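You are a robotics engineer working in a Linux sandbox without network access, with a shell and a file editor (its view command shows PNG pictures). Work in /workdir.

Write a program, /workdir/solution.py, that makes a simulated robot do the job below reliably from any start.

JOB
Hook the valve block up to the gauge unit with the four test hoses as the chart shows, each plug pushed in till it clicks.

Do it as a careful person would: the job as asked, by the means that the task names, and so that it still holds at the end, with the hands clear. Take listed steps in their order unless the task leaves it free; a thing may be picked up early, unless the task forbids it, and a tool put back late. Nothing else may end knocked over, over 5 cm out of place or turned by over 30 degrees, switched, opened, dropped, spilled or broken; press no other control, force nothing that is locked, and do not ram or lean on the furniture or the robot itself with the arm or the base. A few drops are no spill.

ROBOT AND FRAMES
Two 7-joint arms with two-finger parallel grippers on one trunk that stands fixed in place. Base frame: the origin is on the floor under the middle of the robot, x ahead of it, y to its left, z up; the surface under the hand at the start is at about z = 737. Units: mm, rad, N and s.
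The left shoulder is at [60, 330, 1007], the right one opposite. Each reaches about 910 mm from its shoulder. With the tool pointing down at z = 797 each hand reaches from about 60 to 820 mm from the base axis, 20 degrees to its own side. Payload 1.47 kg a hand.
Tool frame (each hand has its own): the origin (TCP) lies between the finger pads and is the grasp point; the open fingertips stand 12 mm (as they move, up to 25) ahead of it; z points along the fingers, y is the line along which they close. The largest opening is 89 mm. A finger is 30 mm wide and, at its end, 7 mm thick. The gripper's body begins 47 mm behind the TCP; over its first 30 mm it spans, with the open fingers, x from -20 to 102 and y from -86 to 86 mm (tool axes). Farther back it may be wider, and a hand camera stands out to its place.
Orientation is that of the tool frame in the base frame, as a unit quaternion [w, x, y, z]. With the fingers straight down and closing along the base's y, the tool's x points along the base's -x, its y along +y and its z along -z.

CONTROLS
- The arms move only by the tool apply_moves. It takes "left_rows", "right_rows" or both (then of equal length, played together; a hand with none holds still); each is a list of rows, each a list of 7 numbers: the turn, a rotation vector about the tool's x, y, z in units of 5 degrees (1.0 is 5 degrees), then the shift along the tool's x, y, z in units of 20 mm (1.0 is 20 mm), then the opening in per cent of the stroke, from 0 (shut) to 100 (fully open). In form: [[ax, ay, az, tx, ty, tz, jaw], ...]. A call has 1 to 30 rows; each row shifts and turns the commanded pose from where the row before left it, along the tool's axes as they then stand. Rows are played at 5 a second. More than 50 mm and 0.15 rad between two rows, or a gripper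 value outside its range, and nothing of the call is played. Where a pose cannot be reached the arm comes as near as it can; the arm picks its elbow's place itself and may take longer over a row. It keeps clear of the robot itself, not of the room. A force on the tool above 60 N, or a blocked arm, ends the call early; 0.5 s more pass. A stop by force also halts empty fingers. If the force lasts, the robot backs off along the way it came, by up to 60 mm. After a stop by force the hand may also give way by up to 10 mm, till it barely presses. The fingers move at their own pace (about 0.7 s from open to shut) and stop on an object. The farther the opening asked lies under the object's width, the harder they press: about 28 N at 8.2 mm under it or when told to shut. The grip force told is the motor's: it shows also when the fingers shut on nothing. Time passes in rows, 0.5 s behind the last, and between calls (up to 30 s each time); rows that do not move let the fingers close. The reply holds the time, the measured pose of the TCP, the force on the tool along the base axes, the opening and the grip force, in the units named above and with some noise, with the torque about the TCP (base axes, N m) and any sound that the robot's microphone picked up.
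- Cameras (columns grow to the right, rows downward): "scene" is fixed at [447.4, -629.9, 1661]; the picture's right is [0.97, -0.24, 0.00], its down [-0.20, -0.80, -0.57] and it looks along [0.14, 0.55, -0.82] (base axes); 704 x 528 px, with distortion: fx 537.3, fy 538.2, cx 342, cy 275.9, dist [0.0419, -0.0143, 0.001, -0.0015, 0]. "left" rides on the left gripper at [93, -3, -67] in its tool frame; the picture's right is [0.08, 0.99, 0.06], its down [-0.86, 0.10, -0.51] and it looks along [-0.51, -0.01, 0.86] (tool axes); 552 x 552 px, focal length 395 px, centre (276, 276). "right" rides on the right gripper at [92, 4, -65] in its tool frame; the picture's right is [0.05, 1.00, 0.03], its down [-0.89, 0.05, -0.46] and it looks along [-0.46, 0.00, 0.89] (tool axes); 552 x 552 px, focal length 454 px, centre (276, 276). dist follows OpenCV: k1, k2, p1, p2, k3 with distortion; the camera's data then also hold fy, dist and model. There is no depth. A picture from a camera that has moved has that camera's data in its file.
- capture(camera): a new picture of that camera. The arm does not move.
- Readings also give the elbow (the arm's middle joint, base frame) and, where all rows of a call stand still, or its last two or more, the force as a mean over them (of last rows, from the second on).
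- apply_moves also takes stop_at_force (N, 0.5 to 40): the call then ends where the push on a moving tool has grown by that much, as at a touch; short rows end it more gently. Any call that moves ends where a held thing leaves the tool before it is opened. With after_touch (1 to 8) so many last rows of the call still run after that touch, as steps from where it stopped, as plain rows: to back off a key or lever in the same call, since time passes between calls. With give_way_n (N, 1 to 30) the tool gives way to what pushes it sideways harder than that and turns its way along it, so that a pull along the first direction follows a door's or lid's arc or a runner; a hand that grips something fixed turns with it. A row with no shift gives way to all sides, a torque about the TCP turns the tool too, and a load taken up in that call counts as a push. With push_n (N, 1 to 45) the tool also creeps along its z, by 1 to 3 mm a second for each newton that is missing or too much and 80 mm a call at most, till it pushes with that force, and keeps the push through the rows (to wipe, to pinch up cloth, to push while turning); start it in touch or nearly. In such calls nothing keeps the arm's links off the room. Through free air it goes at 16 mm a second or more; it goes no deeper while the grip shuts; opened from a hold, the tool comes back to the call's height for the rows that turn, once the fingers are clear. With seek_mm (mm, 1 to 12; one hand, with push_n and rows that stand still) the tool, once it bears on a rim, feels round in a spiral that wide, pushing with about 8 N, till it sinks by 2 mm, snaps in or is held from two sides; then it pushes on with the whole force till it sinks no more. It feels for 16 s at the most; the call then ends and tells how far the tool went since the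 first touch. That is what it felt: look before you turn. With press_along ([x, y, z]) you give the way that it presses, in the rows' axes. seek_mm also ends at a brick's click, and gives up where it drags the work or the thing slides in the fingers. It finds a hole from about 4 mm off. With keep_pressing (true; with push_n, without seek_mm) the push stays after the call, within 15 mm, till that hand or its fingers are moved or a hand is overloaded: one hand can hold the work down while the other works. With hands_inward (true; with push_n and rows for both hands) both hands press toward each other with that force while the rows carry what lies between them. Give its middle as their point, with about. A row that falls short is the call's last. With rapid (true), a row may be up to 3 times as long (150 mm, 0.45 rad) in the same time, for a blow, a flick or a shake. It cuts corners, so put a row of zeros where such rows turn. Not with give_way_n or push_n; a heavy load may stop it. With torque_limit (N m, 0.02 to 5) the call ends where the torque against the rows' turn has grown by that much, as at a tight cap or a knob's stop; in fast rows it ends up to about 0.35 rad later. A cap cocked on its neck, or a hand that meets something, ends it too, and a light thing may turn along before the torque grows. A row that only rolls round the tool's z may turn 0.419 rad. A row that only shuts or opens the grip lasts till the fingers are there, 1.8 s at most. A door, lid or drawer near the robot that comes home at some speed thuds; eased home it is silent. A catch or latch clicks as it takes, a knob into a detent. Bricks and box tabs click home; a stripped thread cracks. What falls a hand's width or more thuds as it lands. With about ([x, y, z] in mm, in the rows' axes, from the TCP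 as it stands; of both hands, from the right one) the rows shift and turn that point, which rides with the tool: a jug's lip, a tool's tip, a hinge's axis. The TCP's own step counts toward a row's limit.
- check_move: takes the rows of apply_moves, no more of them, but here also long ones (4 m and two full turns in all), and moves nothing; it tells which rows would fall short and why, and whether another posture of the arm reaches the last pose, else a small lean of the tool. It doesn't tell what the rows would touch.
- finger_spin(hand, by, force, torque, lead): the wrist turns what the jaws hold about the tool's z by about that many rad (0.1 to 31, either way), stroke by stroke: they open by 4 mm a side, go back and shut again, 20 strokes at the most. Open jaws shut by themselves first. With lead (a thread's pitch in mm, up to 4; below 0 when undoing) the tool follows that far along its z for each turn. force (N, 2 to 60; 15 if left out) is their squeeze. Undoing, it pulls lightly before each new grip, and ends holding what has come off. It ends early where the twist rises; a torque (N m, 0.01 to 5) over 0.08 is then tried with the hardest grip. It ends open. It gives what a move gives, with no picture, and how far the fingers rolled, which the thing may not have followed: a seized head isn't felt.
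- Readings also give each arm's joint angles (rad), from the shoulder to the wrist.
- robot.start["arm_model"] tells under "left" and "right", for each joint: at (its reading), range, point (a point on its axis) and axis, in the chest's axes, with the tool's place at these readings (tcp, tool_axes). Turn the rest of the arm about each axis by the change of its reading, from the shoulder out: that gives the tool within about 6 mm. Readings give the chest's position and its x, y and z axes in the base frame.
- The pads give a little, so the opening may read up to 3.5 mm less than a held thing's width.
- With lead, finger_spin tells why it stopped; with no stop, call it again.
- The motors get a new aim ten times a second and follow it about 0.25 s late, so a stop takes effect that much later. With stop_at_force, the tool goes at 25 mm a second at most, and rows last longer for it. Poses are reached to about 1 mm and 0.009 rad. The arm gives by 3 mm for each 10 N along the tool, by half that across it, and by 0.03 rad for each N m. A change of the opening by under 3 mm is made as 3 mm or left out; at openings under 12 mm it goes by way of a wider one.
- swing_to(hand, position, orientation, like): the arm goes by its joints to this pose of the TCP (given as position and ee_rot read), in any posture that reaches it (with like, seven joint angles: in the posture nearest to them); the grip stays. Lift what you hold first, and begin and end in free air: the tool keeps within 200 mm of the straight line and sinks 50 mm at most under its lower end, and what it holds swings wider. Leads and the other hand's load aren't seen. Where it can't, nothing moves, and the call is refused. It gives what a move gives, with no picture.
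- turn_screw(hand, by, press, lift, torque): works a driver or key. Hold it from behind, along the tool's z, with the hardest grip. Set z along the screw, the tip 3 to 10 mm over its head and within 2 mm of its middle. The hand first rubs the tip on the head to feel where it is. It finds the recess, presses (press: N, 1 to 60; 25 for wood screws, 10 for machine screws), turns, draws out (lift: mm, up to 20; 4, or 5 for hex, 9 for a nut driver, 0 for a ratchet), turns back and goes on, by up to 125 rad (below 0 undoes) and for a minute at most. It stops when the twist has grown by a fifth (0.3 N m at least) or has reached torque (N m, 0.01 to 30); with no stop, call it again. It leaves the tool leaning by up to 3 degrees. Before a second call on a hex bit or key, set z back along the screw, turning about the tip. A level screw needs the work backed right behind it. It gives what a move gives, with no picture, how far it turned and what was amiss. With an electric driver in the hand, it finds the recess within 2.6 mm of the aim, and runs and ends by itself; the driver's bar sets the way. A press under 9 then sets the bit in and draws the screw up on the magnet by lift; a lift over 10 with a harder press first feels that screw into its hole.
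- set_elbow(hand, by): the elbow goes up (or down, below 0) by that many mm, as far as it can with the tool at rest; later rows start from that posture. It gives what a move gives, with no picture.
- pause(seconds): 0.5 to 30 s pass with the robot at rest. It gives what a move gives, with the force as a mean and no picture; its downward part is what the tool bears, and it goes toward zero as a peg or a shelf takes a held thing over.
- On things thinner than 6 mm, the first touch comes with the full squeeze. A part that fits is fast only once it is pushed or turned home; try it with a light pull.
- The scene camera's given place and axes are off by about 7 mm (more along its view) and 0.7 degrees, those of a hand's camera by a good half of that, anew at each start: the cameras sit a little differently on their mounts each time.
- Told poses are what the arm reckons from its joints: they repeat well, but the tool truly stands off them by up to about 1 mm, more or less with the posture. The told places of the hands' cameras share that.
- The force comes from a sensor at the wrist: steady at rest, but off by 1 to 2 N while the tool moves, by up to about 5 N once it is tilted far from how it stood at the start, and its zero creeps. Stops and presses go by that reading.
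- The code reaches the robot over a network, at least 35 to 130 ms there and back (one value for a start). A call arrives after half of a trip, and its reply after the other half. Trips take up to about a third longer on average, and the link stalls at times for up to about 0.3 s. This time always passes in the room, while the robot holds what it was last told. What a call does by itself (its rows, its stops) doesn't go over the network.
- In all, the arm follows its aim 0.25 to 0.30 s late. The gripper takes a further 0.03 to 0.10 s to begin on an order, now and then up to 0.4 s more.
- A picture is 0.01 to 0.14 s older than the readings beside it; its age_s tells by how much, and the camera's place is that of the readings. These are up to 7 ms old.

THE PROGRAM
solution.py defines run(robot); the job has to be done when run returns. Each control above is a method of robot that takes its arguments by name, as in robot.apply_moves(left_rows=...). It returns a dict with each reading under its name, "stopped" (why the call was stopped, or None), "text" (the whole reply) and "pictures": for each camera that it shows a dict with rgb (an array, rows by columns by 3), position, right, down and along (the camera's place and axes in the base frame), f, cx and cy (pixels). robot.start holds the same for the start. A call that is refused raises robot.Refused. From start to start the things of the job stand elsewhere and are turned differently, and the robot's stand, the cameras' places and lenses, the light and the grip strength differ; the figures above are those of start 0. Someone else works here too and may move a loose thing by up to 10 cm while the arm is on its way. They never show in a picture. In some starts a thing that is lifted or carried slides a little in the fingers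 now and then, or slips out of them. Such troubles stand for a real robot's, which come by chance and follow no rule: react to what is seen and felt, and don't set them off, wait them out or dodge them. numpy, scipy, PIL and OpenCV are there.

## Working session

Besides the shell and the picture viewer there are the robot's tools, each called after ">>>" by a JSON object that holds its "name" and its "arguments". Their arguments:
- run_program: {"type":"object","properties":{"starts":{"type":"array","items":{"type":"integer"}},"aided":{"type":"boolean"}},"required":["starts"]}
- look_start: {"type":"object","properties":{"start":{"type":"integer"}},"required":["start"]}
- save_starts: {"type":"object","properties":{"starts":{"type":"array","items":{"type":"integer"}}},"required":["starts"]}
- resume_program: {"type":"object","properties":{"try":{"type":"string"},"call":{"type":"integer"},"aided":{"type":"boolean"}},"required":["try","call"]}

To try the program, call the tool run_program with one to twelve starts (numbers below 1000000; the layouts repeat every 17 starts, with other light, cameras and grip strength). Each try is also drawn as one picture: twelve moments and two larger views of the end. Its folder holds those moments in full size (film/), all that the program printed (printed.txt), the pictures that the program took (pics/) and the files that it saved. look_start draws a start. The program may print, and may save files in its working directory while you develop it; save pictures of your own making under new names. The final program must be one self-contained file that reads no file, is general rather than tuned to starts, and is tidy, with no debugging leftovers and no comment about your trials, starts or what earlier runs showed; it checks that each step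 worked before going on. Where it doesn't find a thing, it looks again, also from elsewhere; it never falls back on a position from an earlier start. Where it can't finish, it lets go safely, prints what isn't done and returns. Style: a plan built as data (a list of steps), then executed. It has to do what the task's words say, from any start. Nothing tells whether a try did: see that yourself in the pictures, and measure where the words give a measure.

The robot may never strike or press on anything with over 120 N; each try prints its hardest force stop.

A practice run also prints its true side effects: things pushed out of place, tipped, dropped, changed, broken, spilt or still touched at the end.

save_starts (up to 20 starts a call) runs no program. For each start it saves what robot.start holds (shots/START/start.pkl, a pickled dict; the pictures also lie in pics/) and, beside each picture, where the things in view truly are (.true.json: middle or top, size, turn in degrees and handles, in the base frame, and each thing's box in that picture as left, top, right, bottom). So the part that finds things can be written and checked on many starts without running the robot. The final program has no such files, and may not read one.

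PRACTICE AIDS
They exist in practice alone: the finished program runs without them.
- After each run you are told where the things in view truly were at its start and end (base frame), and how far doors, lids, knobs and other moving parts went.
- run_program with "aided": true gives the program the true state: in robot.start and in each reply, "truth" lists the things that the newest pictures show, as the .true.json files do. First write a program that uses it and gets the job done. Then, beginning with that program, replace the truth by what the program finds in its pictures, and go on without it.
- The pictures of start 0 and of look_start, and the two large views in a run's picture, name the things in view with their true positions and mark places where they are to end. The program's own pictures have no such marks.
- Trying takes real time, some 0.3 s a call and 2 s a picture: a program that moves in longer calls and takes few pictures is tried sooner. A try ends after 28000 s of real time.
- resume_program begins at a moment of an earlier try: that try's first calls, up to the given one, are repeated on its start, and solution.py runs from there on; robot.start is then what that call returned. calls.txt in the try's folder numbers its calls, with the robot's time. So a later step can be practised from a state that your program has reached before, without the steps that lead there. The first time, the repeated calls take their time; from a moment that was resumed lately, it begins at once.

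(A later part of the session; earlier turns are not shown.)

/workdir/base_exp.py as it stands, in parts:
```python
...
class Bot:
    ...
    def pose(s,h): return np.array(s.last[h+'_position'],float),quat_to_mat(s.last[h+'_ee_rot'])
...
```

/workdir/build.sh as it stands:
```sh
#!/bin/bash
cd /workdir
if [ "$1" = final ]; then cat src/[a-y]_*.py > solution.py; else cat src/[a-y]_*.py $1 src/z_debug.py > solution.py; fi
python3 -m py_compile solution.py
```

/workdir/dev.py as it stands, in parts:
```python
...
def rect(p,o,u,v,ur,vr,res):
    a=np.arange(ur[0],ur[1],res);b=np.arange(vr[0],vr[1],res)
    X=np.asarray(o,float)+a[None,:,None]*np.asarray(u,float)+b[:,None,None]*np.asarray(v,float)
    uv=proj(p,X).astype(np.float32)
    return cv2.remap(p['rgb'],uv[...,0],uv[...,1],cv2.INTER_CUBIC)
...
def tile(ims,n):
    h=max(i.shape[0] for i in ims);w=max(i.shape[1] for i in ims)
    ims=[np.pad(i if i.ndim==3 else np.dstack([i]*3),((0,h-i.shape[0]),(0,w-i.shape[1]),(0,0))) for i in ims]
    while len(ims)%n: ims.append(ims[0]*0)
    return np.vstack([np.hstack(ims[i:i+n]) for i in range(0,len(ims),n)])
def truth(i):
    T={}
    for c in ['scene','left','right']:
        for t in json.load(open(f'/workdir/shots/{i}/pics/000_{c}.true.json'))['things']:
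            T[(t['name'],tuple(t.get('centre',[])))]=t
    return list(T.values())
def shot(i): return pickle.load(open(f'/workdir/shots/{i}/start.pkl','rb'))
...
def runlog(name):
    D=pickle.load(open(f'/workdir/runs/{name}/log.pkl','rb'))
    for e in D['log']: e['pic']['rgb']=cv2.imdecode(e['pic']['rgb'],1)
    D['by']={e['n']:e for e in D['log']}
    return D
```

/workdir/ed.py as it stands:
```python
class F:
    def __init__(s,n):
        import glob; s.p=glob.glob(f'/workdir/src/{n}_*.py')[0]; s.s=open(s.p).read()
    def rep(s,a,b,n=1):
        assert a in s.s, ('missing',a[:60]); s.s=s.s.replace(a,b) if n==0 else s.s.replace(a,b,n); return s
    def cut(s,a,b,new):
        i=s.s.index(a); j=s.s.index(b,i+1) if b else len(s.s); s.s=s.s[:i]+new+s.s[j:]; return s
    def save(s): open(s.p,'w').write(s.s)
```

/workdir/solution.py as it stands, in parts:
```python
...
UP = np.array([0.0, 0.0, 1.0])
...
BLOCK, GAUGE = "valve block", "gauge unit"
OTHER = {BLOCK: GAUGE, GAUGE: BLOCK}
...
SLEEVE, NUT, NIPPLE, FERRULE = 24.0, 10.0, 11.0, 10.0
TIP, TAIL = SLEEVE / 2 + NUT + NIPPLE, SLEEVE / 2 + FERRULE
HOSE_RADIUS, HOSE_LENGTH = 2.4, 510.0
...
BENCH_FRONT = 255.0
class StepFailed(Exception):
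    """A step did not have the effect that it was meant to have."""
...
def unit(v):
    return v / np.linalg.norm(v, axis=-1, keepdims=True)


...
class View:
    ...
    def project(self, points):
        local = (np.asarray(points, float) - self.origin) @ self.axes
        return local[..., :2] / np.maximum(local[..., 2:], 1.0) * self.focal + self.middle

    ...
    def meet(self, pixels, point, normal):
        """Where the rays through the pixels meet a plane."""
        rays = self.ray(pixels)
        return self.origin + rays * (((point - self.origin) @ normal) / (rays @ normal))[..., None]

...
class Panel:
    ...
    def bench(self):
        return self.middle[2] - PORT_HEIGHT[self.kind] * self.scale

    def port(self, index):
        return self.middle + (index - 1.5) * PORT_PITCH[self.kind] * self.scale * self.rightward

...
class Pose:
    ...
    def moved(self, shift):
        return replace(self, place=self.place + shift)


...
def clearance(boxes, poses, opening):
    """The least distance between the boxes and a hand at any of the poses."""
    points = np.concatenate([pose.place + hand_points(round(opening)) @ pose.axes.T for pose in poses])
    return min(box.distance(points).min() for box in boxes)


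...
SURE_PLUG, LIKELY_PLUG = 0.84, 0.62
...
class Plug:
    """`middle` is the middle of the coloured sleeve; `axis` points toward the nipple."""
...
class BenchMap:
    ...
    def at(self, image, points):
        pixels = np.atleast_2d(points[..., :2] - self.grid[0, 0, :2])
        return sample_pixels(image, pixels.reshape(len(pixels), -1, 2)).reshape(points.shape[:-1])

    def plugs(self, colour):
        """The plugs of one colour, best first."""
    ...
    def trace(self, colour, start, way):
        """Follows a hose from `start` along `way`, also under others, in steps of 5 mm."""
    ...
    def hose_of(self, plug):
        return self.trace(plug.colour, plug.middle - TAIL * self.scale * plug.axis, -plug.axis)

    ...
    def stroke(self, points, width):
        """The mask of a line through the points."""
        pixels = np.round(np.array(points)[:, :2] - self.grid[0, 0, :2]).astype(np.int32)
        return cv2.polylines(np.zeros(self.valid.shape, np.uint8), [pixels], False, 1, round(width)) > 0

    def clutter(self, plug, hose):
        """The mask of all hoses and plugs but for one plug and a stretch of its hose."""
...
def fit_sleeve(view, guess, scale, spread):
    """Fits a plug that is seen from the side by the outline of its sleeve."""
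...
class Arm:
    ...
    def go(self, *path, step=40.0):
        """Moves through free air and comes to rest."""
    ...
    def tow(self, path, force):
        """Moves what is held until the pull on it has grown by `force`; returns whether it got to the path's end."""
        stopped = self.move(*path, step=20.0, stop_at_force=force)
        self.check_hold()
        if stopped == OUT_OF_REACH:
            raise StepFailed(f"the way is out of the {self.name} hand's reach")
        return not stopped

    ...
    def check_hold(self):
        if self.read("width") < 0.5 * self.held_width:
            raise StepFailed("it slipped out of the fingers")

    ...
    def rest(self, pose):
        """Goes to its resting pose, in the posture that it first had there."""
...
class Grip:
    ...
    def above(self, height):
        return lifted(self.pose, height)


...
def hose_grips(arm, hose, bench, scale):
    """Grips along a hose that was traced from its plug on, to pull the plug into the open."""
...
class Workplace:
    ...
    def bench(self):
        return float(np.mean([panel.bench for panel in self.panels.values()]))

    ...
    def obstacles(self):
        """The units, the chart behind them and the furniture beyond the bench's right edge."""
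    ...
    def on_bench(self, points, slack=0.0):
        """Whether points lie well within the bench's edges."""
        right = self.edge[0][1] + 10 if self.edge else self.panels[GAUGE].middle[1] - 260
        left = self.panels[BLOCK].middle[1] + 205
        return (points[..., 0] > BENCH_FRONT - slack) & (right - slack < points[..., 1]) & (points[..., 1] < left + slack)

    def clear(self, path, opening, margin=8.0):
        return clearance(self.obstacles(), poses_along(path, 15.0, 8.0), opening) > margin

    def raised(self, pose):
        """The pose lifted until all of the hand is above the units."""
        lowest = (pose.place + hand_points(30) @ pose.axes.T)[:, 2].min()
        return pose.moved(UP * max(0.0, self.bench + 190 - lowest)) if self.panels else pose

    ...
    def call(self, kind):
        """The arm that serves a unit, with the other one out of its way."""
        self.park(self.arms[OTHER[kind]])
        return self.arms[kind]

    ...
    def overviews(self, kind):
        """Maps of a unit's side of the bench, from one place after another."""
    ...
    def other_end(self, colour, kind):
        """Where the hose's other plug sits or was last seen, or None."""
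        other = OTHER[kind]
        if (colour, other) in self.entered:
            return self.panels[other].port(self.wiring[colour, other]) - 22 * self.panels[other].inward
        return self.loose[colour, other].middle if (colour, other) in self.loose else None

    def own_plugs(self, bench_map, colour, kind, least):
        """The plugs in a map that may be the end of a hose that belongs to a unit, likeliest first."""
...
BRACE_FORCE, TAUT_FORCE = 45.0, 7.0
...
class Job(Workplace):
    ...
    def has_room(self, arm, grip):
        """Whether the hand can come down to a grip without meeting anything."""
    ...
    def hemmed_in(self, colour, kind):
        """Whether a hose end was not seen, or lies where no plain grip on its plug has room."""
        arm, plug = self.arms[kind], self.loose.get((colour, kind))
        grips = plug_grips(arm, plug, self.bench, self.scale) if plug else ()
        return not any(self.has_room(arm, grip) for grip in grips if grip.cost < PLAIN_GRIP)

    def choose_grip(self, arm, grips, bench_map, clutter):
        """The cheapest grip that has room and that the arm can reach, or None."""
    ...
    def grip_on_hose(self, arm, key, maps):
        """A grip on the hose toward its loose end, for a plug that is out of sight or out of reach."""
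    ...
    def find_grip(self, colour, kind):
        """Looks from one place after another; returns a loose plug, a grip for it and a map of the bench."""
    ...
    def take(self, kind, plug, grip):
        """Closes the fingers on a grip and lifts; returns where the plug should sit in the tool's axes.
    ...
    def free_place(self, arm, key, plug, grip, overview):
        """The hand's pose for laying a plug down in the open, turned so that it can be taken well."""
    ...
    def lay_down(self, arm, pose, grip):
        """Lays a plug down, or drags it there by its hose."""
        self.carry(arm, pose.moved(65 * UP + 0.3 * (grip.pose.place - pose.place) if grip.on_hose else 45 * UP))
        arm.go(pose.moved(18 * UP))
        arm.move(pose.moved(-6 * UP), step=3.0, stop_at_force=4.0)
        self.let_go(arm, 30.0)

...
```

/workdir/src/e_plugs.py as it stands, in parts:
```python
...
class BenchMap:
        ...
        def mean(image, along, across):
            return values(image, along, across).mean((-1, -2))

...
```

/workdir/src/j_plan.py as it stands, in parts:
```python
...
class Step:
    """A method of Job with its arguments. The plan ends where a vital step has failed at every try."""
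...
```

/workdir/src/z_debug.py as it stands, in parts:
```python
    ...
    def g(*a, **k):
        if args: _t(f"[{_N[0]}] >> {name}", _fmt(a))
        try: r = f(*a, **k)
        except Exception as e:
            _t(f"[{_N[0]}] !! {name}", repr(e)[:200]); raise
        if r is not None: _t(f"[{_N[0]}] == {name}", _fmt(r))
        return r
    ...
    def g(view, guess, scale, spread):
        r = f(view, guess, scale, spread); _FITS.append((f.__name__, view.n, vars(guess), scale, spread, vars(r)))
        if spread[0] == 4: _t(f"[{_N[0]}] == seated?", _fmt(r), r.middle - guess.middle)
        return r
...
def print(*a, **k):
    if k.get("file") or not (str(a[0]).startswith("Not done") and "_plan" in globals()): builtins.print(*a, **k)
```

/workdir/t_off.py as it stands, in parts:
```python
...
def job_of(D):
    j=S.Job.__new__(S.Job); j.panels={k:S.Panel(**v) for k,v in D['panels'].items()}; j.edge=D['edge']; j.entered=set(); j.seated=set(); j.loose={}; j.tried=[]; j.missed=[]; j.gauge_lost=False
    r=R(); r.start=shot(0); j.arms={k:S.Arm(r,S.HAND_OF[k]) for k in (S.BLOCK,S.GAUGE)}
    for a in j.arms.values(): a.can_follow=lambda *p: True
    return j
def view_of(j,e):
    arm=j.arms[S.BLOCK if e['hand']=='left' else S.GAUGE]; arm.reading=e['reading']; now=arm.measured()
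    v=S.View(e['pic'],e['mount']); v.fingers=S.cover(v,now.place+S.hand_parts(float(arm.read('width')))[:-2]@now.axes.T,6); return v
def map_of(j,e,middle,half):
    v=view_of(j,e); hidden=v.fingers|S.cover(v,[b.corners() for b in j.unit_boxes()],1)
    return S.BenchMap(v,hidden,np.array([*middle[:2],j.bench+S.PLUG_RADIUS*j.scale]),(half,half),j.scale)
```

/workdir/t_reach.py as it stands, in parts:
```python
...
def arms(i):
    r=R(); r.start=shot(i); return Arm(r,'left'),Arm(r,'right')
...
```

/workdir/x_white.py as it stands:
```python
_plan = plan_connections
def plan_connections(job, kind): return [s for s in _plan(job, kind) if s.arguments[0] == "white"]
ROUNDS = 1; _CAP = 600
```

```bash
cd /workdir; cat > e13.py <<'E'
from ed import F
F('e').cut('''    def hose_of(self''','''    def stroke(''','''    def hose_of(self, plug):
        tail = self.view.project(plug.middle - TAIL * self.scale * plug.axis)
        return self.trace(plug.colour, self.view.meet(tail, self.grid[0, 0], UP), -plug.axis)

''').save()
F('g').rep('''    """A way to take a plug or its hose. Only a `direct` grip serves to push the plug in."""''','''    """A way to take a plug, or its hose at `behind` mm from it. Only a `direct` grip serves to push the plug in.

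    `hoist` holds the poses that then draw up an end which hangs over the bench's edge.
    """''').rep('''    cost: float

''','''    cost: float
    hoist: tuple = ()

''').rep('''def crowding(''','''def hoisting(grip, brink):
    """The grip with a way to draw its hose up from just beyond the brink, where the plug can't hook under the bench."""
    out = grip.pose.moved((brink.middle + 20 * brink.axis - grip.point) * [1, 1, 0])
    top = out.moved(min(grip.behind + 45, 360) * UP)
    return replace(grip, hoist=(out.moved(50 * UP), top, top.moved(-80 * brink.axis)))


def crowding(''').save()
h=F('h')
h.cut('''    def other_end(''','''    def own_plugs(''','''    def last_seen(self, colour, kind):
        """The plug of a hose end as it sits in its port or was last seen, or None."""
        if (colour, kind) not in self.entered:
            return self.loose.get((colour, kind))
        panel = self.panels[kind]
        return Plug(colour, panel.port(self.wiring[colour, kind]) - (TIP - NIPPLE) * self.scale * panel.inward, panel.inward)

''')
h.rep('''        end = self.other_end(colour, kind)
''','''        end = self.last_seen(colour, other)
''').rep('''np.linalg.norm(plug.middle - end) > 60)]''','''np.linalg.norm(plug.middle - end.middle) > 60)]''')
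h.rep('''                place = panel.port(self.wiring[colour, kind]) - (TIP - NIPPLE) * self.scale * panel.inward
                plug = fit_sleeve(view, Plug(colour, place, panel.inward), self.scale, (4, 2.5, 0.5, 2, 1))
''','''                plug = fit_sleeve(view, self.last_seen(colour, kind), self.scale, (4, 2.5, 0.5, 2, 1))
''')
h.rep('''    def inspect(self''','''    def follow_hose(self, colour, kind, maps):
        """Traces a hose from its end at a unit, from one map into the next, for as far as it shows on the bench."""
        maps = [next(self.overviews(kind)), *maps]
        for plug in self.own_plugs(maps[0], colour, kind, SURE_PLUG)[:1]:
            self.loose[colour, kind] = plug
        plug = self.last_seen(colour, kind)
        hose = max((bench_map.hose_of(plug) for bench_map in maps), key=len) if plug else ()
        if len(hose) < 8:
            raise StepFailed(f"the {colour} hose was not found")
        for _ in range(3):
            onward = max((bench_map.trace(colour, hose[-3], hose[-3] - hose[-6]) for bench_map in maps), key=len)
            hose = max(hose, np.concatenate([hose[:-3], onward]), key=len)
        return np.array([*hose[:8], *itertools.takewhile(lambda point: self.on_bench(point, 45.0), hose[8:])])

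    def inspect(self''').save()
f=F('i')
f.rep('''# How much of a hose is taken to lie beyond the place where it goes out of sight.
UNSEEN_HOSE = 60.0
''','')
f.cut('''    def grip_on_hose(''','''    def find_grip(''','''    def grip_on_hose(self, colour, kind, maps):
        """A grip for a plug that is out of sight or out of reach. The place where its hose ends stands in for the plug."""
        hose = self.follow_hose(colour, OTHER[kind], maps)[::-1]
        arm, end = self.call(kind), Plug(colour, hose[0], unit(hose[0] - hose[5]))
        unseen = max(0.0, (HOSE_LENGTH - 2 * TAIL) * self.scale - 5.0 * len(hose))
        grips = [replace(grip, behind=grip.behind + unseen)
                 for grip in hose_grips(arm, hose, self.bench, self.scale) if grip.behind > 60]
        if not self.on_bench(end.middle):
            grips = [hoisting(grip, end) for grip in grips] + [replace(grip, cost=grip.cost + 50) for grip in grips]
        bench_map = max(maps, key=lambda bench_map: bench_map.at(bench_map.valid, hose[:40]).sum())
        grip = self.choose_grip(arm, grips, bench_map, bench_map.clutter(end, hose))
        if grip is None:
            raise StepFailed(f"no loose {colour} plug was found that can be taken")
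        return end, grip

''')
f.rep('return *self.grip_on_hose(arm, (colour, kind), maps), maps[0]','return *self.grip_on_hose(colour, kind, maps), maps[0]')
f.rep('''        return clearance(self.obstacles(), way, grip.opening) > 3 and self.clear([way[-1], self.raised(way[-1])], grip.opening, 3.0)''',
'''        return (clearance(self.obstacles(), [*way, *grip.hoist], grip.opening) > 3
                and self.clear([way[-1], self.raised(way[-1])], grip.opening, 3.0))''')
f.rep('grip.above(80), grip.pose):','grip.above(80), grip.pose, *grip.hoist):').rep('self.has_room(arm, grip)), 20):','self.has_room(arm, grip)), 60):')
f.rep('''        self.anchor = self.other_end(plug.colour, kind)
''','''        self.anchor = self.last_seen(plug.colour, OTHER[kind])
''').rep('''        arm.check_hold()
        return Plug(plug.colour, held''','''        arm.check_hold()
        if grip.hoist and not arm.tow(grip.hoist, TAUT_FORCE):
            arm.go(grip.above(30))
            raise StepFailed("the hose is caught under the bench's edge")
        return Plug(plug.colour, held''')
f.rep('''            return clearance(boxes, [pose], 15) > 1 and (self.anchor is None or np.linalg.norm(pose.place - self.anchor) < self.leash)
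''','''            return clearance(boxes, [pose], 15) > 1 and self.stretch(pose.place) < self.leash
''').rep('''    def let_go(''','''    def stretch(self, point):
        """How far a point lies from the other end of the hose that is held."""
        return np.linalg.norm(point - self.anchor.middle) if self.anchor else 0.0

    def let_go(''')
f.rep('''        panel, boxes, anchor = self.panels[key[1]], self.obstacles(), self.other_end(*key)
''','''        arm, panel, boxes = self.arms[kind], self.panels[kind], self.obstacles()
''').rep('def free_place(self, arm, key, plug','def free_place(self, kind, plug').rep('(key[1] == BLOCK and outward','(kind == BLOCK and outward').rep('''            if anchor is not None:
                cost += 1.5 * max(0, np.linalg.norm(spot - anchor) - spare)
''','''            cost += 1.5 * max(0, self.stretch(spot) - spare)
''').rep('self.free_place(arm, other, plug','self.free_place(OTHER[kind], plug').rep('self.free_place(arm, key, plug','self.free_place(kind, plug')
f.cut('''                gained = np.inf''','''    @contextlib.contextmanager
    def at_gauge_edge''','''                rest = way[np.argmin([np.linalg.norm((pose.place - arm.pose.place)[:2]) for pose in way]):]
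                low = [pose.moved((self.bench + 45 - pose.place[2]) * UP) for pose in rest[:3]]
                # A taut hose rises with the unit; a slack one drops out from under it.
                toward = unit((self.panels[GAUGE].middle - arm.pose.place) * [1, 1, 0])
                arm.tow([low[0].moved(50 * toward)], 2 * TAUT_FORCE)
                if arm.tow(low + rest[3:], 1.3 * TAUT_FORCE):
                    return

''').rep('(18, 22, 28, 34, 40, 46)','(24, 28, 34, 40, 46)')
f.rep('''        if overview.hose_of(plug)[-1][0] < BENCH_FRONT + 100:
            return
''','')
f.rep('''    def draw_out(''','''    def fetch_up(self, colour, kind):
        """Looks for a hose end that was not seen and, if it hangs over the bench's edge, lays it on the bench."""
        plug, grip, overview = self.find_grip(colour, kind)
        if grip.hoist:
            self.loose[colour, kind] = plug
            self.take(kind, plug, grip)
            self.lay_down(self.arms[kind], self.free_place(kind, plug, grip, overview), grip)
            if self.find_grip(colour, kind)[1].hoist:
                raise StepFailed("its plug still hangs over the edge")

    def draw_out(''')
f.save()
F('j').rep('''    """The hoses to be drawn into the open while both of their ends are still loose."""
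    return [Step("draw_out", end, tries=3) for end in HOSE_ENDS if job.hemmed_in(*end)]''','''    """The plugs to be brought into the open while both ends of their hoses are still loose."""
    return ([Step("fetch_up", end) for end in HOSE_ENDS if end not in job.loose]
            + [Step("draw_out", end, tries=3) for end in HOSE_ENDS if job.hemmed_in(*end)])''').save()
F('z').rep('"draw_out")','"draw_out", "fetch_up")').rep("{'DIRECT' if x.direct else 'RELAY'}","{'DIRECT' if x.direct else 'HOIST' if x.hoist else 'RELAY'}").save()
E
python3 e13.py && ./build.sh final && grep -n "other_end\|longest_hose" solution.py; cat > t_fol.py <<'E'
import sys; from t_off import *
ims=[]
for run,kind,a,b,first in (('028_start16',S.BLOCK,80,95,65),('028_start50',S.BLOCK,78,95,63),('028_start50',S.GAUGE,171,188,0),('028_start33',S.GAUGE,0,0,0),('028_start14',S.GAUGE,251,268,0),('028_start67',S.BLOCK,30,45,0)):
    D=runlog(run); j=job_of(D); j.wiring={('white',S.BLOCK):2,('white',S.GAUGE):0}
    if a==0:
        import re
        a=[int(re.match(r'\[(\d+)',l)[1]) for l in open(f'runs/{run}/trace.txt') if '>> connect (# white gauge' in l][0]; b=a+14
    es=[e for e in D['log'] if a<e['n']<=b and e['pic']['position'][2]>1100]
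    def mk(e):
        v=view_of(j,e); mid=v.meet(v.middle,np.array([0,0,j.bench]),S.UP); return map_of(j,e,mid,310)
    if kind==S.GAUGE: j.entered={('white',S.BLOCK)}
    else:
        t=[t for t in es[0]['truth'] if t['name']=='white hose plug' and t['centre'][0]>300][0]
        for e in D['log']:
            if e['hand']=='right' and b-35<e['n']<b and e['n']>31 and e['pic']['position'][2]>1100:
                for p in mk(e).plugs('white')[:1]:
                    if np.linalg.norm(p.middle-t['centre'])<20: j.loose['white',S.GAUGE]=p
    maps=[mk(e) for e in es]
    j.overviews=lambda k: iter(maps[-1:]); j.call=lambda k: j.arms[k]
    try:
        hose=j.follow_hose('white',S.OTHER[kind],maps); end,g=j.grip_on_hose('white',kind,maps)
        print(run,len(maps),len(hose),hose[0],hose[-1],g.pose.place,g.pose.angles,g.behind,[p.place for p in g.hoist],[t['centre'] for t in es[-1]['truth'] if t['name']=='white hose plug'])
    except S.StepFailed as e: print(run,e); continue
    m=max(maps,key=lambda m:m.at(m.valid,hose[-40:]).sum()); im=m.view.rgb.copy()
    for q in m.view.project(hose[::3]): cv2.circle(im,tuple(int(x) for x in q),1,(255,0,255),-1)
    cv2.circle(im,tuple(int(x) for x in m.view.project(g.point)),6,(255,255,0),1); cv2.circle(im,tuple(int(x) for x in m.view.project(hose[-1])),4,(255,0,0),1)
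    ims.append(cv2.resize(im,(440,440),interpolation=cv2.INTER_AREA))
save('a',tile(ims,3))
E
python3 t_fol.py
```

```text
028_start16 6 96 [ 326.53 -300.31  748.03] [211.05  49.34 748.03] [278.93 -38.54 765.81] [117.   0.   0.] 138.69973687298528 [array([193.2 ,  58.35, 815.81]), array([193.2 ,  58.35, 949.5 ]), array([264.61,  22.29, 949.5 ])] [[175.0, 52.0, 741.0], [350.0, -325.0, 748.0]]
028_start50 6 62 [ 321.82 -307.09  747.1 ] [ 211.92 -115.88  747.1 ] [ 292.86 -141.08  764.89] [166.   0.   0.] 278.02219115500975 [array([ 192.9 , -109.7 ,  814.89]), array([ 192.9 , -109.7 , 1087.91]), array([ 268.98, -134.43, 1087.91])] [[244.0, -127.0, 500.0], [348.0, -328.0, 749.0]]
028_start50 6 100 [684.09  73.24 747.1 ] [211.3  -67.52 747.1 ] [279.47 -54.21 764.89] [-162.25    0.      0.  ] 92.67722992911929 [array([191.33, -68.48, 814.89]), array([191.33, -68.48, 902.57]), array([271.24, -64.64, 902.57])] [[225.0, -70.0, 671.0], [698.0, 74.0, 784.0]]
028_start33 6 97 [684.83  70.76 747.13] [214.92  94.74 747.13] [268.23  82.26 764.9 ] [-197.52    0.      0.  ] 77.71957172178405 [array([195.25,  98.32, 814.9 ]), array([195.25,  98.32, 887.62]), array([273.95,  83.97, 887.62])] [[178.0, 80.0, 742.0], [698.0, 74.0, 784.0]]
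028_start14 6 86 [676.54  72.02 740.13] [ 676.34 -283.65  740.13] [ 613.56 -170.87  757.58] [-47.82   0.     0.  ] 226.56534868531008 [] [[703.0, 68.0, 778.0], [701.0, -368.0, 740.0]]
028_start67 5 90 [636.18 -51.32 746.18] [218.08  68.08 746.18] [256.57  57.41 763.92] [168.   0.   0.] 95.91763314804162 [array([199.01,  74.13, 813.92]), array([199.01,  74.13, 904.84]), array([275.27,  49.94, 904.84])] [[150.0, 51.0, 748.0], [669.0, -58.0, 748.0]]
```

View /workdir/v/a.png

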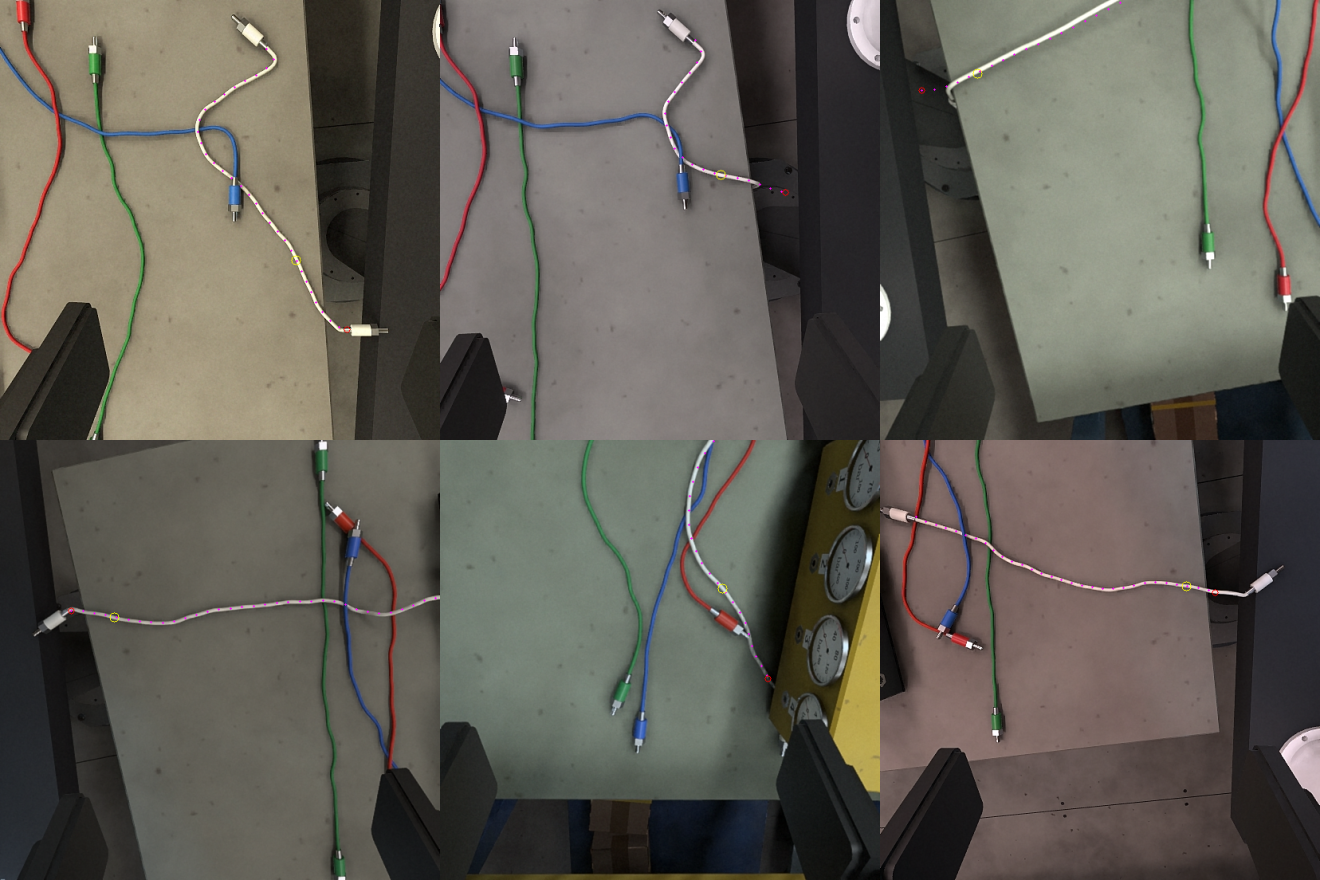

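```bash
cd /workdir && python3 - <<'E'
import dev, numpy as np, cv2
from scipy import ndimage
for i in range(17):
    p=dev.shot(i)['pictures']['scene']; T=dev.truth(i); z=np.median([t['centre'][2] for t in T if 'plug' in t['name']])-7.5
    out=[]
    for y in (-400,-300,-150,0,150,280):
        im=dev.rect(p,[0,y,z],[1,0,0],[0,1,0],(130,330),(-15,15),1.0).astype(float).mean((0,2))
        g=ndimage.gaussian_filter1d(np.log(im+8),2,order=1); k=np.argmax(g)
        out.append(f"{130+k}" + ('' if 70<im[min(k+12,199)]<150 else '?'))
    print(i,*out)
E
```

```text
0 240 231 219 206 154? 151?
1 198 202 208 214 220? 130?
2 245 240 229 220 211 255?
3 180 191 191 205? 199 192
4 255 252 249 245 242 309?
5 130? 249? 246 242 238 234
6 170? 229 224 218 212 207
7 130? 242 172? 170 168 167
8 206? 211 221 232 242 250
9 223 227 235 133? 315 254?
10 240 241 242 245 246 247
11 290? 196 180? 213 222 229
12 144? 240? 225 223 221 272
13 311 317 219 210 199 190
14 130? 232 237 319 164? 179?
15 203? 195 204 211 219 224
16 130? 263 247 164? 274? 139?
```

```bash
cd /workdir && cat > e14.py <<'E'
from ed import F
F('e').rep('''        self.plain = self.valid & (np.ptp(ground / level, axis=-1) < 0.2) & (level[..., 0] > 0.25)
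''','''        self.level = level[..., 0]
        self.plain = self.valid & (np.ptp(ground / level, axis=-1) < 0.2) & (self.level > 0.25)
''').save()
f=F('i')
f.rep('''        bench_map = max(maps, key=lambda bench_map: bench_map.at(bench_map.valid, hose[:40]).sum())
''','').rep('''        arm, end = self.call(kind), Plug''','''        bench_map = max(maps, key=lambda bench_map: bench_map.at(bench_map.valid, hose[:40]).sum())
        over_floor = ~self.on_bench(hose, -25.0) & (bench_map.at(bench_map.level, hose) < 0.6)
        hose = hose[min(np.argmin(over_floor), len(hose) - 6):]
        arm, end = self.call(kind), Plug''').rep('if not self.on_bench(end.middle):','if not self.on_bench(end.middle, -30.0):').save()
F('g').rep('grip.behind + 45, 360','grip.behind + 55, 370').save()
E
python3 e14.py && ./build.sh final && python3 t_fol.py | sed 's/array//g; s/\.[0-9]*//g; s/  */ /g' && ./build.sh x_white.py
```

```text
028_start16 6 96 [ 326 -300 748] [211 49 748] [278 -38 765] [117 0 0] 138 [([193 , 58, 815]), ([193 , 58, 959 ]), ([264, 22, 959 ])] [[175, 52, 741], [350, -325, 748]]
028_start50 6 62 [ 321 -307 747 ] [ 211 -115 747 ] [ 297 -142 764] [165 0 0] 283 [([ 239, -127, 814]), ([ 239, -127, 1102]), ([ 317, -147, 1102])] [[244, -127, 500], [348, -328, 749]]
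028_start50 6 100 [684 73 747 ] [211 -67 747 ] [284 -52 764] [-162 0 0 ] 78 [([226, -70, 814]), ([226, -70, 897]), ([303, -47, 897])] [[225, -70, 671], [698, 74, 784]]
028_start33 6 97 [684 70 747] [214 94 747] [268 82 764 ] [-197 0 0 ] 73 [([210, 97 , 814 ]), ([210, 97 , 893]), ([287, 78, 893])] [[178, 80, 742], [698, 74, 784]]
028_start14 6 86 [676 72 740] [ 676 -283 740] [ 613 -170 757] [-47 0 0 ] 226 [] [[703, 68, 778], [701, -368, 740]]
028_start67 5 90 [636 -51 746] [218 68 746] [271 54 763] [170 0 0] 110 [([212, 67, 813]), ([212, 67, 929]), ([290 , 49, 929])] [[150, 51, 748], [669, -58, 748]]
```

```bash
cd /workdir && python3 - <<'E'
from ed import F
F('g').rep('grip.behind + 55, 370','grip.behind + 85, 380').rep('brink.middle + 20 *','brink.middle + 25 *').save()
E
./build.sh x_white.py
```

```text
(no output)
```

>>> {"name": "run_program", "arguments": {"starts": [14,31,65,99,16,33,50,84], "aided": true}}

```text
start 14: the program ran to its end; ended at 358 s after 196 calls; force stops 0; side effects: none; picture: runs/030_start14/film.png
truly, at the start (base frame, mm): red gauge hose middle [584.0, -3.0, 736.0]; red hose plug middle [661.0, 251.0, 740.0], turned 60.0 degrees; red hose plug middle [595.0, -228.0, 740.0], turned -50.0 degrees; green gauge hose middle [500.0, -51.0, 735.0]; green hose plug middle [521.0, 195.0, 740.0], turned 113.0 degrees; green hose plug middle [484.0, -307.0, 740.0], turned 66.0 degrees; white gauge hose middle [688.0, -122.0, 735.0]; white hose plug middle [644.0, 153.0, 740.0], turned 100.0 degrees; white hose plug middle [724.0, -397.0, 743.0], turned 148.0 degrees; blue gauge hose middle [556.0, -90.0, 735.0]; blue hose plug middle [558.0, 179.0, 740.0], turned 92.0 degrees; blue hose plug middle [509.0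, -359.0, 740.0], turned 80.0 degrees; bag sealer time dial middle [616.0, -589.0, 925.0], turned to 60.0 degrees (shut 0.0, open 120.0)
truly, at the end (base frame, mm): red gauge hose middle [584.0, -6.0, 736.0]; red hose plug middle [661.0, 251.0, 740.0], turned 60.0 degrees; red hose plug middle [567.0, -259.0, 740.0], turned -55.0 degrees; green gauge hose middle [500.0, -51.0, 735.0]; green hose plug middle [521.0, 195.0, 740.0], turned 113.0 degrees; green hose plug middle [484.0, -307.0, 740.0], turned 67.0 degrees; white gauge hose middle [579.0, -17.0, 754.0]; white hose plug middle [702.0, 68.0, 777.0], turned 88.0 degrees; white hose plug middle [696.0, -64.0, 778.0], turned 78.0 degrees; blue gauge hose middle [556.0, -89.0, 735.0]; blue hose plug middle [558.0, 179.0, 740.0], turned 96.0 degrees; blue hose plug middle [509.0, -359.0, 740.0], turned 82.0 degrees; bag sealer time dial middle [616.0, -589.0, 925.0], turned to 60.0 degrees (shut 0.0, open 120.0); gauge unit middle [743.0, -186.0, 809.0], turned -96.0 degrees
truly, parts that move: bag sealer time dial turns from 0 (shut) to 120 (open) degrees: 60 at the start, 60 to 60 on the way, 60 at the end; bag sealer arm turns from -24 (shut) to 0 (open) degrees: -24 at the start, -24 to -24 on the way, -24 at the end
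real 473s cpu 26s

start 31: the program ran to its end; ended at 601 s after 308 calls; force stops 0; side effects: th white hose a is still touched; picture: runs/030_start31/film.png
truly, at the start (base frame, mm): red gauge hose middle [585.0, -4.0, 736.0]; red hose plug middle [661.0, 253.0, 740.0], turned 57.0 degrees; red hose plug middle [595.0, -243.0, 740.0], turned -77.0 degrees; green gauge hose middle [500.0, -51.0, 735.0]; green hose plug middle [520.0, 196.0, 740.0], turned 113.0 degrees; green hose plug middle [484.0, -308.0, 740.0], turned 67.0 degrees; white gauge hose middle [688.0, -122.0, 735.0]; white hose plug middle [644.0, 153.0, 740.0], turned 100.0 degrees; white hose plug middle [724.0, -397.0, 743.0], turned 148.0 degrees; blue gauge hose middle [557.0, -90.0, 735.0]; blue hose plug middle [558.0, 179.0, 740.0], turned 96.0 degrees; blue hose plug middle [509.0, -360.0, 740.0], turned 82.0 degrees
truly, at the end (base frame, mm): red gauge hose middle [585.0, -5.0, 736.0]; red hose plug middle [661.0, 253.0, 740.0], turned 58.0 degrees; red hose plug middle [583.0, -256.0, 740.0], turned -89.0 degrees; green gauge hose middle [500.0, -51.0, 735.0]; green hose plug middle [520.0, 196.0, 740.0], turned 113.0 degrees; green hose plug middle [484.0, -308.0, 740.0], turned 68.0 degrees; white gauge hose middle [574.0, -146.0, 742.0]; white hose plug middle [418.0, -17.0, 761.0], turned -175.0 degrees; white hose plug middle [715.0, -367.0, 740.0], turned 159.0 degrees; blue gauge hose middle [557.0, -90.0, 735.0]; blue hose plug middle [558.0, 179.0, 740.0], turned 98.0 degrees; blue hose plug middle [509.0, -360.0, 740.0], turned 83.0 degrees; bag sealer time dial middle [616.0, -589.0, 925.0], turned to 60.0 degrees (shut 0.0, open 120.0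); gauge unit middle [767.0, -188.0, 809.0], turned -100.0 degrees
truly, parts that move: bag sealer time dial turns from 0 (shut) to 120 (open) degrees: 60 at the start, 60 to 60 on the way, 60 at the end
draw_out('white', 'gauge unit'): its plug has not come into the open
draw_out('white', 'gauge unit'): the hose holds the plug back
draw_out('white', 'gauge unit'): its plug has not come into the open
connect('white', 'valve block', 2): the hose holds the plug back
connect('white', 'valve block', 2): the hose holds the plug back
DEV CAP
real 870s cpu 43s

start 65: the program ran to its end; ended at 603 s after 334 calls; force stops 0; side effects: th white hose a is still touched; picture: runs/030_start65/film.png
truly, at the start (base frame, mm): red gauge hose middle [586.0, -5.0, 736.0]; red hose plug middle [661.0, 255.0, 740.0], turned 58.0 degrees; red hose plug middle [583.0, -262.0, 740.0], turned -125.0 degrees; green gauge hose middle [495.0, -49.0, 735.0]; green hose plug middle [513.0, 209.0, 740.0], turned 108.0 degrees; green hose plug middle [488.0, -318.0, 740.0], turned 82.0 degrees; white gauge hose middle [688.0, -122.0, 735.0]; white hose plug middle [644.0, 153.0, 740.0], turned 100.0 degrees; white hose plug middle [724.0, -398.0, 743.0], turned 149.0 degrees; blue gauge hose middle [556.0, -90.0, 735.0]; blue hose plug middle [558.0, 180.0, 740.0], turned 98.0 degrees; blue hose plug middle [509.0, -362.0, 740.0], turned 83.0 degrees
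truly, at the end (base frame, mm): red gauge hose middle [586.0, -5.0, 736.0]; red hose plug middle [661.0, 255.0, 740.0], turned 58.0 degrees; red hose plug middle [582.0, -262.0, 740.0], turned -125.0 degrees; green gauge hose middle [495.0, -49.0, 735.0]; green hose plug middle [513.0, 210.0, 740.0], turned 109.0 degrees; white gauge hose middle [634.0, -172.0, 766.0]; white hose plug middle [658.0, -131.0, 863.0], turned 79.0 degrees; blue gauge hose middle [556.0, -90.0, 735.0]; blue hose plug middle [558.0, 180.0, 740.0], turned 99.0 degrees; gauge unit middle [760.0, -186.0, 809.0], turned -103.0 degrees
draw_out('white', 'gauge unit'): the hose holds the plug back
draw_out('white', 'gauge unit'): the hose holds the plug back
draw_out('white', 'gauge unit'): the hose holds the plug back
connect('white', 'valve block', 2): the hose holds the plug back
connect('white', 'valve block', 2): the white hose was not found
connect('white', 'valve block', 2): the hose holds the plug back
DEV CAP
real 797s cpu 45s

start 99: the program ran to its end; ended at 603 s after 319 calls; force stops 0; side effects: th white hose is still touched; picture: runs/030_start99/film.png
truly, at the start (base frame, mm): red gauge hose middle [584.0, -3.0, 736.0]; red hose plug middle [661.0, 253.0, 740.0], turned 58.0 degrees; red hose plug middle [596.0, -230.0, 740.0], turned -61.0 degrees; green gauge hose middle [500.0, -50.0, 735.0]; green hose plug middle [518.0, 198.0, 740.0], turned 112.0 degrees; green hose plug middle [484.0, -307.0, 740.0], turned 66.0 degrees; white gauge hose middle [688.0, -122.0, 735.0]; white hose plug middle [644.0, 153.0, 740.0], turned 100.0 degrees; white hose plug middle [724.0, -397.0, 743.0], turned 148.0 degrees; blue gauge hose middle [557.0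, -89.0, 735.0]; blue hose plug middle [558.0, 179.0, 740.0], turned 95.0 degrees; blue hose plug middle [509.0, -360.0, 740.0], turned 81.0 degrees
truly, at the end (base frame, mm): red gauge hose middle [584.0, -3.0, 737.0]; red hose plug middle [661.0, 253.0, 740.0], turned 57.0 degrees; red hose plug middle [590.0, -243.0, 740.0], turned -38.0 degrees; green gauge hose middle [500.0, -50.0, 735.0]; green hose plug middle [518.0, 198.0, 740.0], turned 112.0 degrees; green hose plug middle [484.0, -308.0, 740.0], turned 69.0 degrees; white gauge hose middle [632.0, -140.0, 762.0]; white hose plug middle [703.0, 68.0, 777.0], turned -88.0 degrees; white hose plug middle [701.0, -360.0, 740.0], turned 157.0 degrees; blue gauge hose middle [556.0, -89.0, 735.0]; blue hose plug middle [558.0, 180.0, 740.0], turned 99.0 degrees; blue hose plug middle [509.0, -360.0, 740.0], turned 83.0 degrees; gauge unit middle [761.0, -183.0, 810.0], turned -102.0 degrees; bag sealer time dial middle [616.0, -589.0, 925.0], turned to 60.0 degrees (shut 0.0, open 120.0)
truly, parts that move: bag sealer time dial turns from 0 (shut) to 120 (open) degrees: 60 at the start, 60 to 60 on the way, 60 at the end; bag sealer arm turns from -24 (shut) to 0 (open) degrees: -24 at the start, -24 to -24 on the way, -24 at the end
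draw_out('white', 'gauge unit'): its plug has not come into the open
draw_out('white', 'gauge unit'): its plug has not come into the open
draw_out('white', 'gauge unit'): its plug has not come into the open
connect('white', 'gauge unit', 0): the hose holds the plug back
DEV CAP
real 871s cpu 64s

start 16: the program ran to its end; ended at 379 s after 218 calls; force stops 0; side effects: none; picture: runs/030_start16/film.png
truly, at the start (base frame, mm): red gauge hose middle [637.0, -90.0, 744.0]; red hose plug middle [578.0, 122.0, 748.0], turned 150.0 degrees; red hose plug middle [629.0, -352.0, 748.0], turned 74.0 degrees; green gauge hose middle [541.0, -14.0, 743.0]; green hose plug middle [548.0, 262.0, 748.0], turned 89.0 degrees; green hose plug middle [539.0, -291.0, 748.0], turned 90.0 degrees; white gauge hose middle [433.0, 17.0, 744.0]; white hose plug middle [172.0, 57.0, 741.0], turned -119.0 degrees; white hose plug middle [678.0, -97.0, 748.0], turned -31.0 degrees; blue gauge hose middle [616.0, -161.0, 745.0]; blue hose plug middle [601.0, 74.0, 748.0], turned 135.0 degrees; blue hose plug middle [717.0, -415.0, 748.0], turned 34.0 degrees
truly, at the end (base frame, mm): red gauge hose middle [607.0, -99.0, 745.0]; red hose plug middle [578.0, 123.0, 748.0], turned 147.0 degrees; red hose plug middle [630.0, -353.0, 748.0], turned 85.0 degrees; green gauge hose middle [540.0, -14.0, 743.0]; green hose plug middle [548.0, 262.0, 748.0], turned 89.0 degrees; green hose plug middle [539.0, -291.0, 748.0], turned 89.0 degrees; white gauge hose middle [637.0, 13.0, 769.0]; white hose plug middle [698.0, 74.0, 784.0], turned -90.0 degrees; white hose plug middle [708.0, -65.0, 784.0], turned 41.0 degrees; blue gauge hose middle [591.0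, -165.0, 745.0]; blue hose plug middle [626.0, 21.0, 748.0], turned 102.0 degrees; blue hose plug middle [719.0, -399.0, 748.0], turned 28.0 degrees; bag sealer time dial middle [705.0, -590.0, 933.0], turned to 120.0 degrees (shut 0.0, open 120.0)
truly, parts that move: bag sealer time dial turns from 0 (shut) to 120 (open) degrees: 120 at the start, 120 to 120 on the way, 120 at the end
real 625s cpu 25s

start 33: the program ran to its end; ended at 298 s after 184 calls; force stops 0; side effects: none; picture: runs/030_start33/film.png
truly, at the start (base frame, mm): red gauge hose middle [634.0, -91.0, 744.0]; red hose plug middle [581.0, 134.0, 748.0], turned 140.0 degrees; red hose plug middle [631.0, -358.0, 748.0], turned 90.0 degrees; green gauge hose middle [541.0, -14.0, 743.0]; green hose plug middle [548.0, 262.0, 748.0], turned 90.0 degrees; green hose plug middle [539.0, -291.0, 748.0], turned 90.0 degrees; white gauge hose middle [437.0, 68.0, 744.0]; white hose plug middle [172.0, 82.0, 741.0], turned -150.0 degrees; white hose plug middle [701.0, 0.0, 748.0], turned 170.0 degrees; blue gauge hose middle [623.0, -153.0, 744.0]; blue hose plug middle [603.0, 110.0, 757.0], turned 133.0 degrees; blue hose plug middle [715.0, -413.0, 748.0], turned 110.0 degrees
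truly, at the end (base frame, mm): red gauge hose middle [612.0, -93.0, 744.0]; red hose plug middle [558.0, 152.0, 748.0], turned 148.0 degrees; red hose plug middle [631.0, -361.0, 748.0], turned 86.0 degrees; green gauge hose middle [536.0, -14.0, 743.0]; green hose plug middle [548.0, 262.0, 748.0], turned 85.0 degrees; green hose plug middle [539.0, -291.0, 748.0], turned 90.0 degrees; white gauge hose middle [590.0, -8.0, 765.0]; white hose plug middle [708.0, -65.0, 784.0], turned -114.0 degrees; white hose plug middle [698.0, 74.0, 784.0], turned -84.0 degrees; blue gauge hose middle [592.0, -127.0, 746.0]; blue hose plug middle [540.0, 127.0, 749.0], turned -111.0 degrees; blue hose plug middle [702.0, -380.0, 748.0], turned 111.0 degrees; bag sealer time dial middle [705.0, -590.0, 933.0], turned to 120.0 degrees (shut 0.0, open 120.0)
truly, parts that move: bag sealer time dial turns from 0 (shut) to 120 (open) degrees: 120 at the start, 120 to 120 on the way, 120 at the end
real 461s cpu 20s

start 50: the program ran to its end; ended at 336 s after 195 calls; force stops 0; side effects: none; picture: runs/030_start50/film.png
truly, at the start (base frame, mm): red gauge hose middle [637.0, -90.0, 744.0]; red hose plug middle [578.0, 121.0, 748.0], turned 149.0 degrees; red hose plug middle [629.0, -352.0, 748.0], turned 73.0 degrees; green gauge hose middle [540.0, -14.0, 743.0]; green hose plug middle [548.0, 262.0, 748.0], turned 90.0 degrees; green hose plug middle [539.0, -291.0, 748.0], turned 89.0 degrees; white gauge hose middle [429.0, -4.0, 744.0]; white hose plug middle [218.0, 38.0, 680.0], turned 112.0 degrees; white hose plug middle [661.0, -132.0, 748.0], turned -139.0 degrees; blue gauge hose middle [617.0, -164.0, 746.0]; blue hose plug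 middle [604.0, 61.0, 748.0], turned 128.0 degrees; blue hose plug middle [724.0, -413.0, 748.0], turned 23.0 degrees
truly, at the end (base frame, mm): red gauge hose middle [604.0, -102.0, 745.0]; red hose plug middle [578.0, 122.0, 748.0], turned 146.0 degrees; red hose plug middle [630.0, -353.0, 748.0], turned 91.0 degrees; green gauge hose middle [540.0, -14.0, 743.0]; green hose plug middle [548.0, 262.0, 748.0], turned 89.0 degrees; green hose plug middle [539.0, -291.0, 748.0], turned 90.0 degrees; white gauge hose middle [631.0, -4.0, 768.0]; white hose plug middle [698.0, 74.0, 784.0], turned 96.0 degrees; white hose plug middle [709.0, -65.0, 784.0], turned -85.0 degrees; blue gauge hose middle [586.0, -173.0, 746.0]; blue hose plug middle [626.0, 10.0, 748.0], turned 99.0 degrees; blue hose plug middle [719.0, -402.0, 748.0], turned 31.0 degrees
real 493s cpu 22s

start 84: the program ran to its end; ended at 320 s after 189 calls; force stops 0; side effects: none; picture: runs/030_start84/film.png
truly, at the start (base frame, mm): red gauge hose middle [634.0, -92.0, 744.0]; red hose plug middle [582.0, 134.0, 748.0], turned 142.0 degrees; red hose plug middle [631.0, -358.0, 748.0], turned 91.0 degrees; green gauge hose middle [541.0, -14.0, 743.0]; green hose plug middle [548.0, 262.0, 748.0], turned 89.0 degrees; green hose plug middle [539.0, -291.0, 748.0], turned 90.0 degrees; white gauge hose middle [434.0, 44.0, 744.0]; white hose plug middle [172.0, 78.0, 741.0], turned -129.0 degrees; white hose plug middle [692.0, -22.0, 748.0], turned -9.0 degrees; blue gauge hose middle [621.0, -154.0, 744.0]; blue hose plug middle [604.0, 106.0, 751.0], turned 15.0 degrees; blue hose plug middle [715.0, -412.0, 748.0], turned 113.0 degrees; gauge unit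 middle [775.0, -171.0, 814.0], turned -85.0 degrees
truly, at the end (base frame, mm): red gauge hose middle [603.0, -92.0, 744.0]; red hose plug middle [609.0, 175.0, 748.0], turned 99.0 degrees; red hose plug middle [631.0, -360.0, 748.0], turned 86.0 degrees; green gauge hose middle [539.0, -14.0, 743.0]; green hose plug middle [548.0, 262.0, 748.0], turned 89.0 degrees; green hose plug middle [539.0, -291.0, 748.0], turned 90.0 degrees; white gauge hose middle [595.0, 14.0, 774.0]; white hose plug middle [699.0, 74.0, 784.0], turned -83.0 degrees; white hose plug middle [707.0, -65.0, 784.0], turned 95.0 degrees; blue gauge hose middle [589.0, -148.0, 746.0]; blue hose plug middle [600.0, 67.0, 748.0], turned -65.0 degrees
truly, parts that move: bag sealer time dial turns from 0 (shut) to 120 (open) degrees: 120 at the start, 120 to 120 on the way, 120 at the end
real 529s cpu 21s
```

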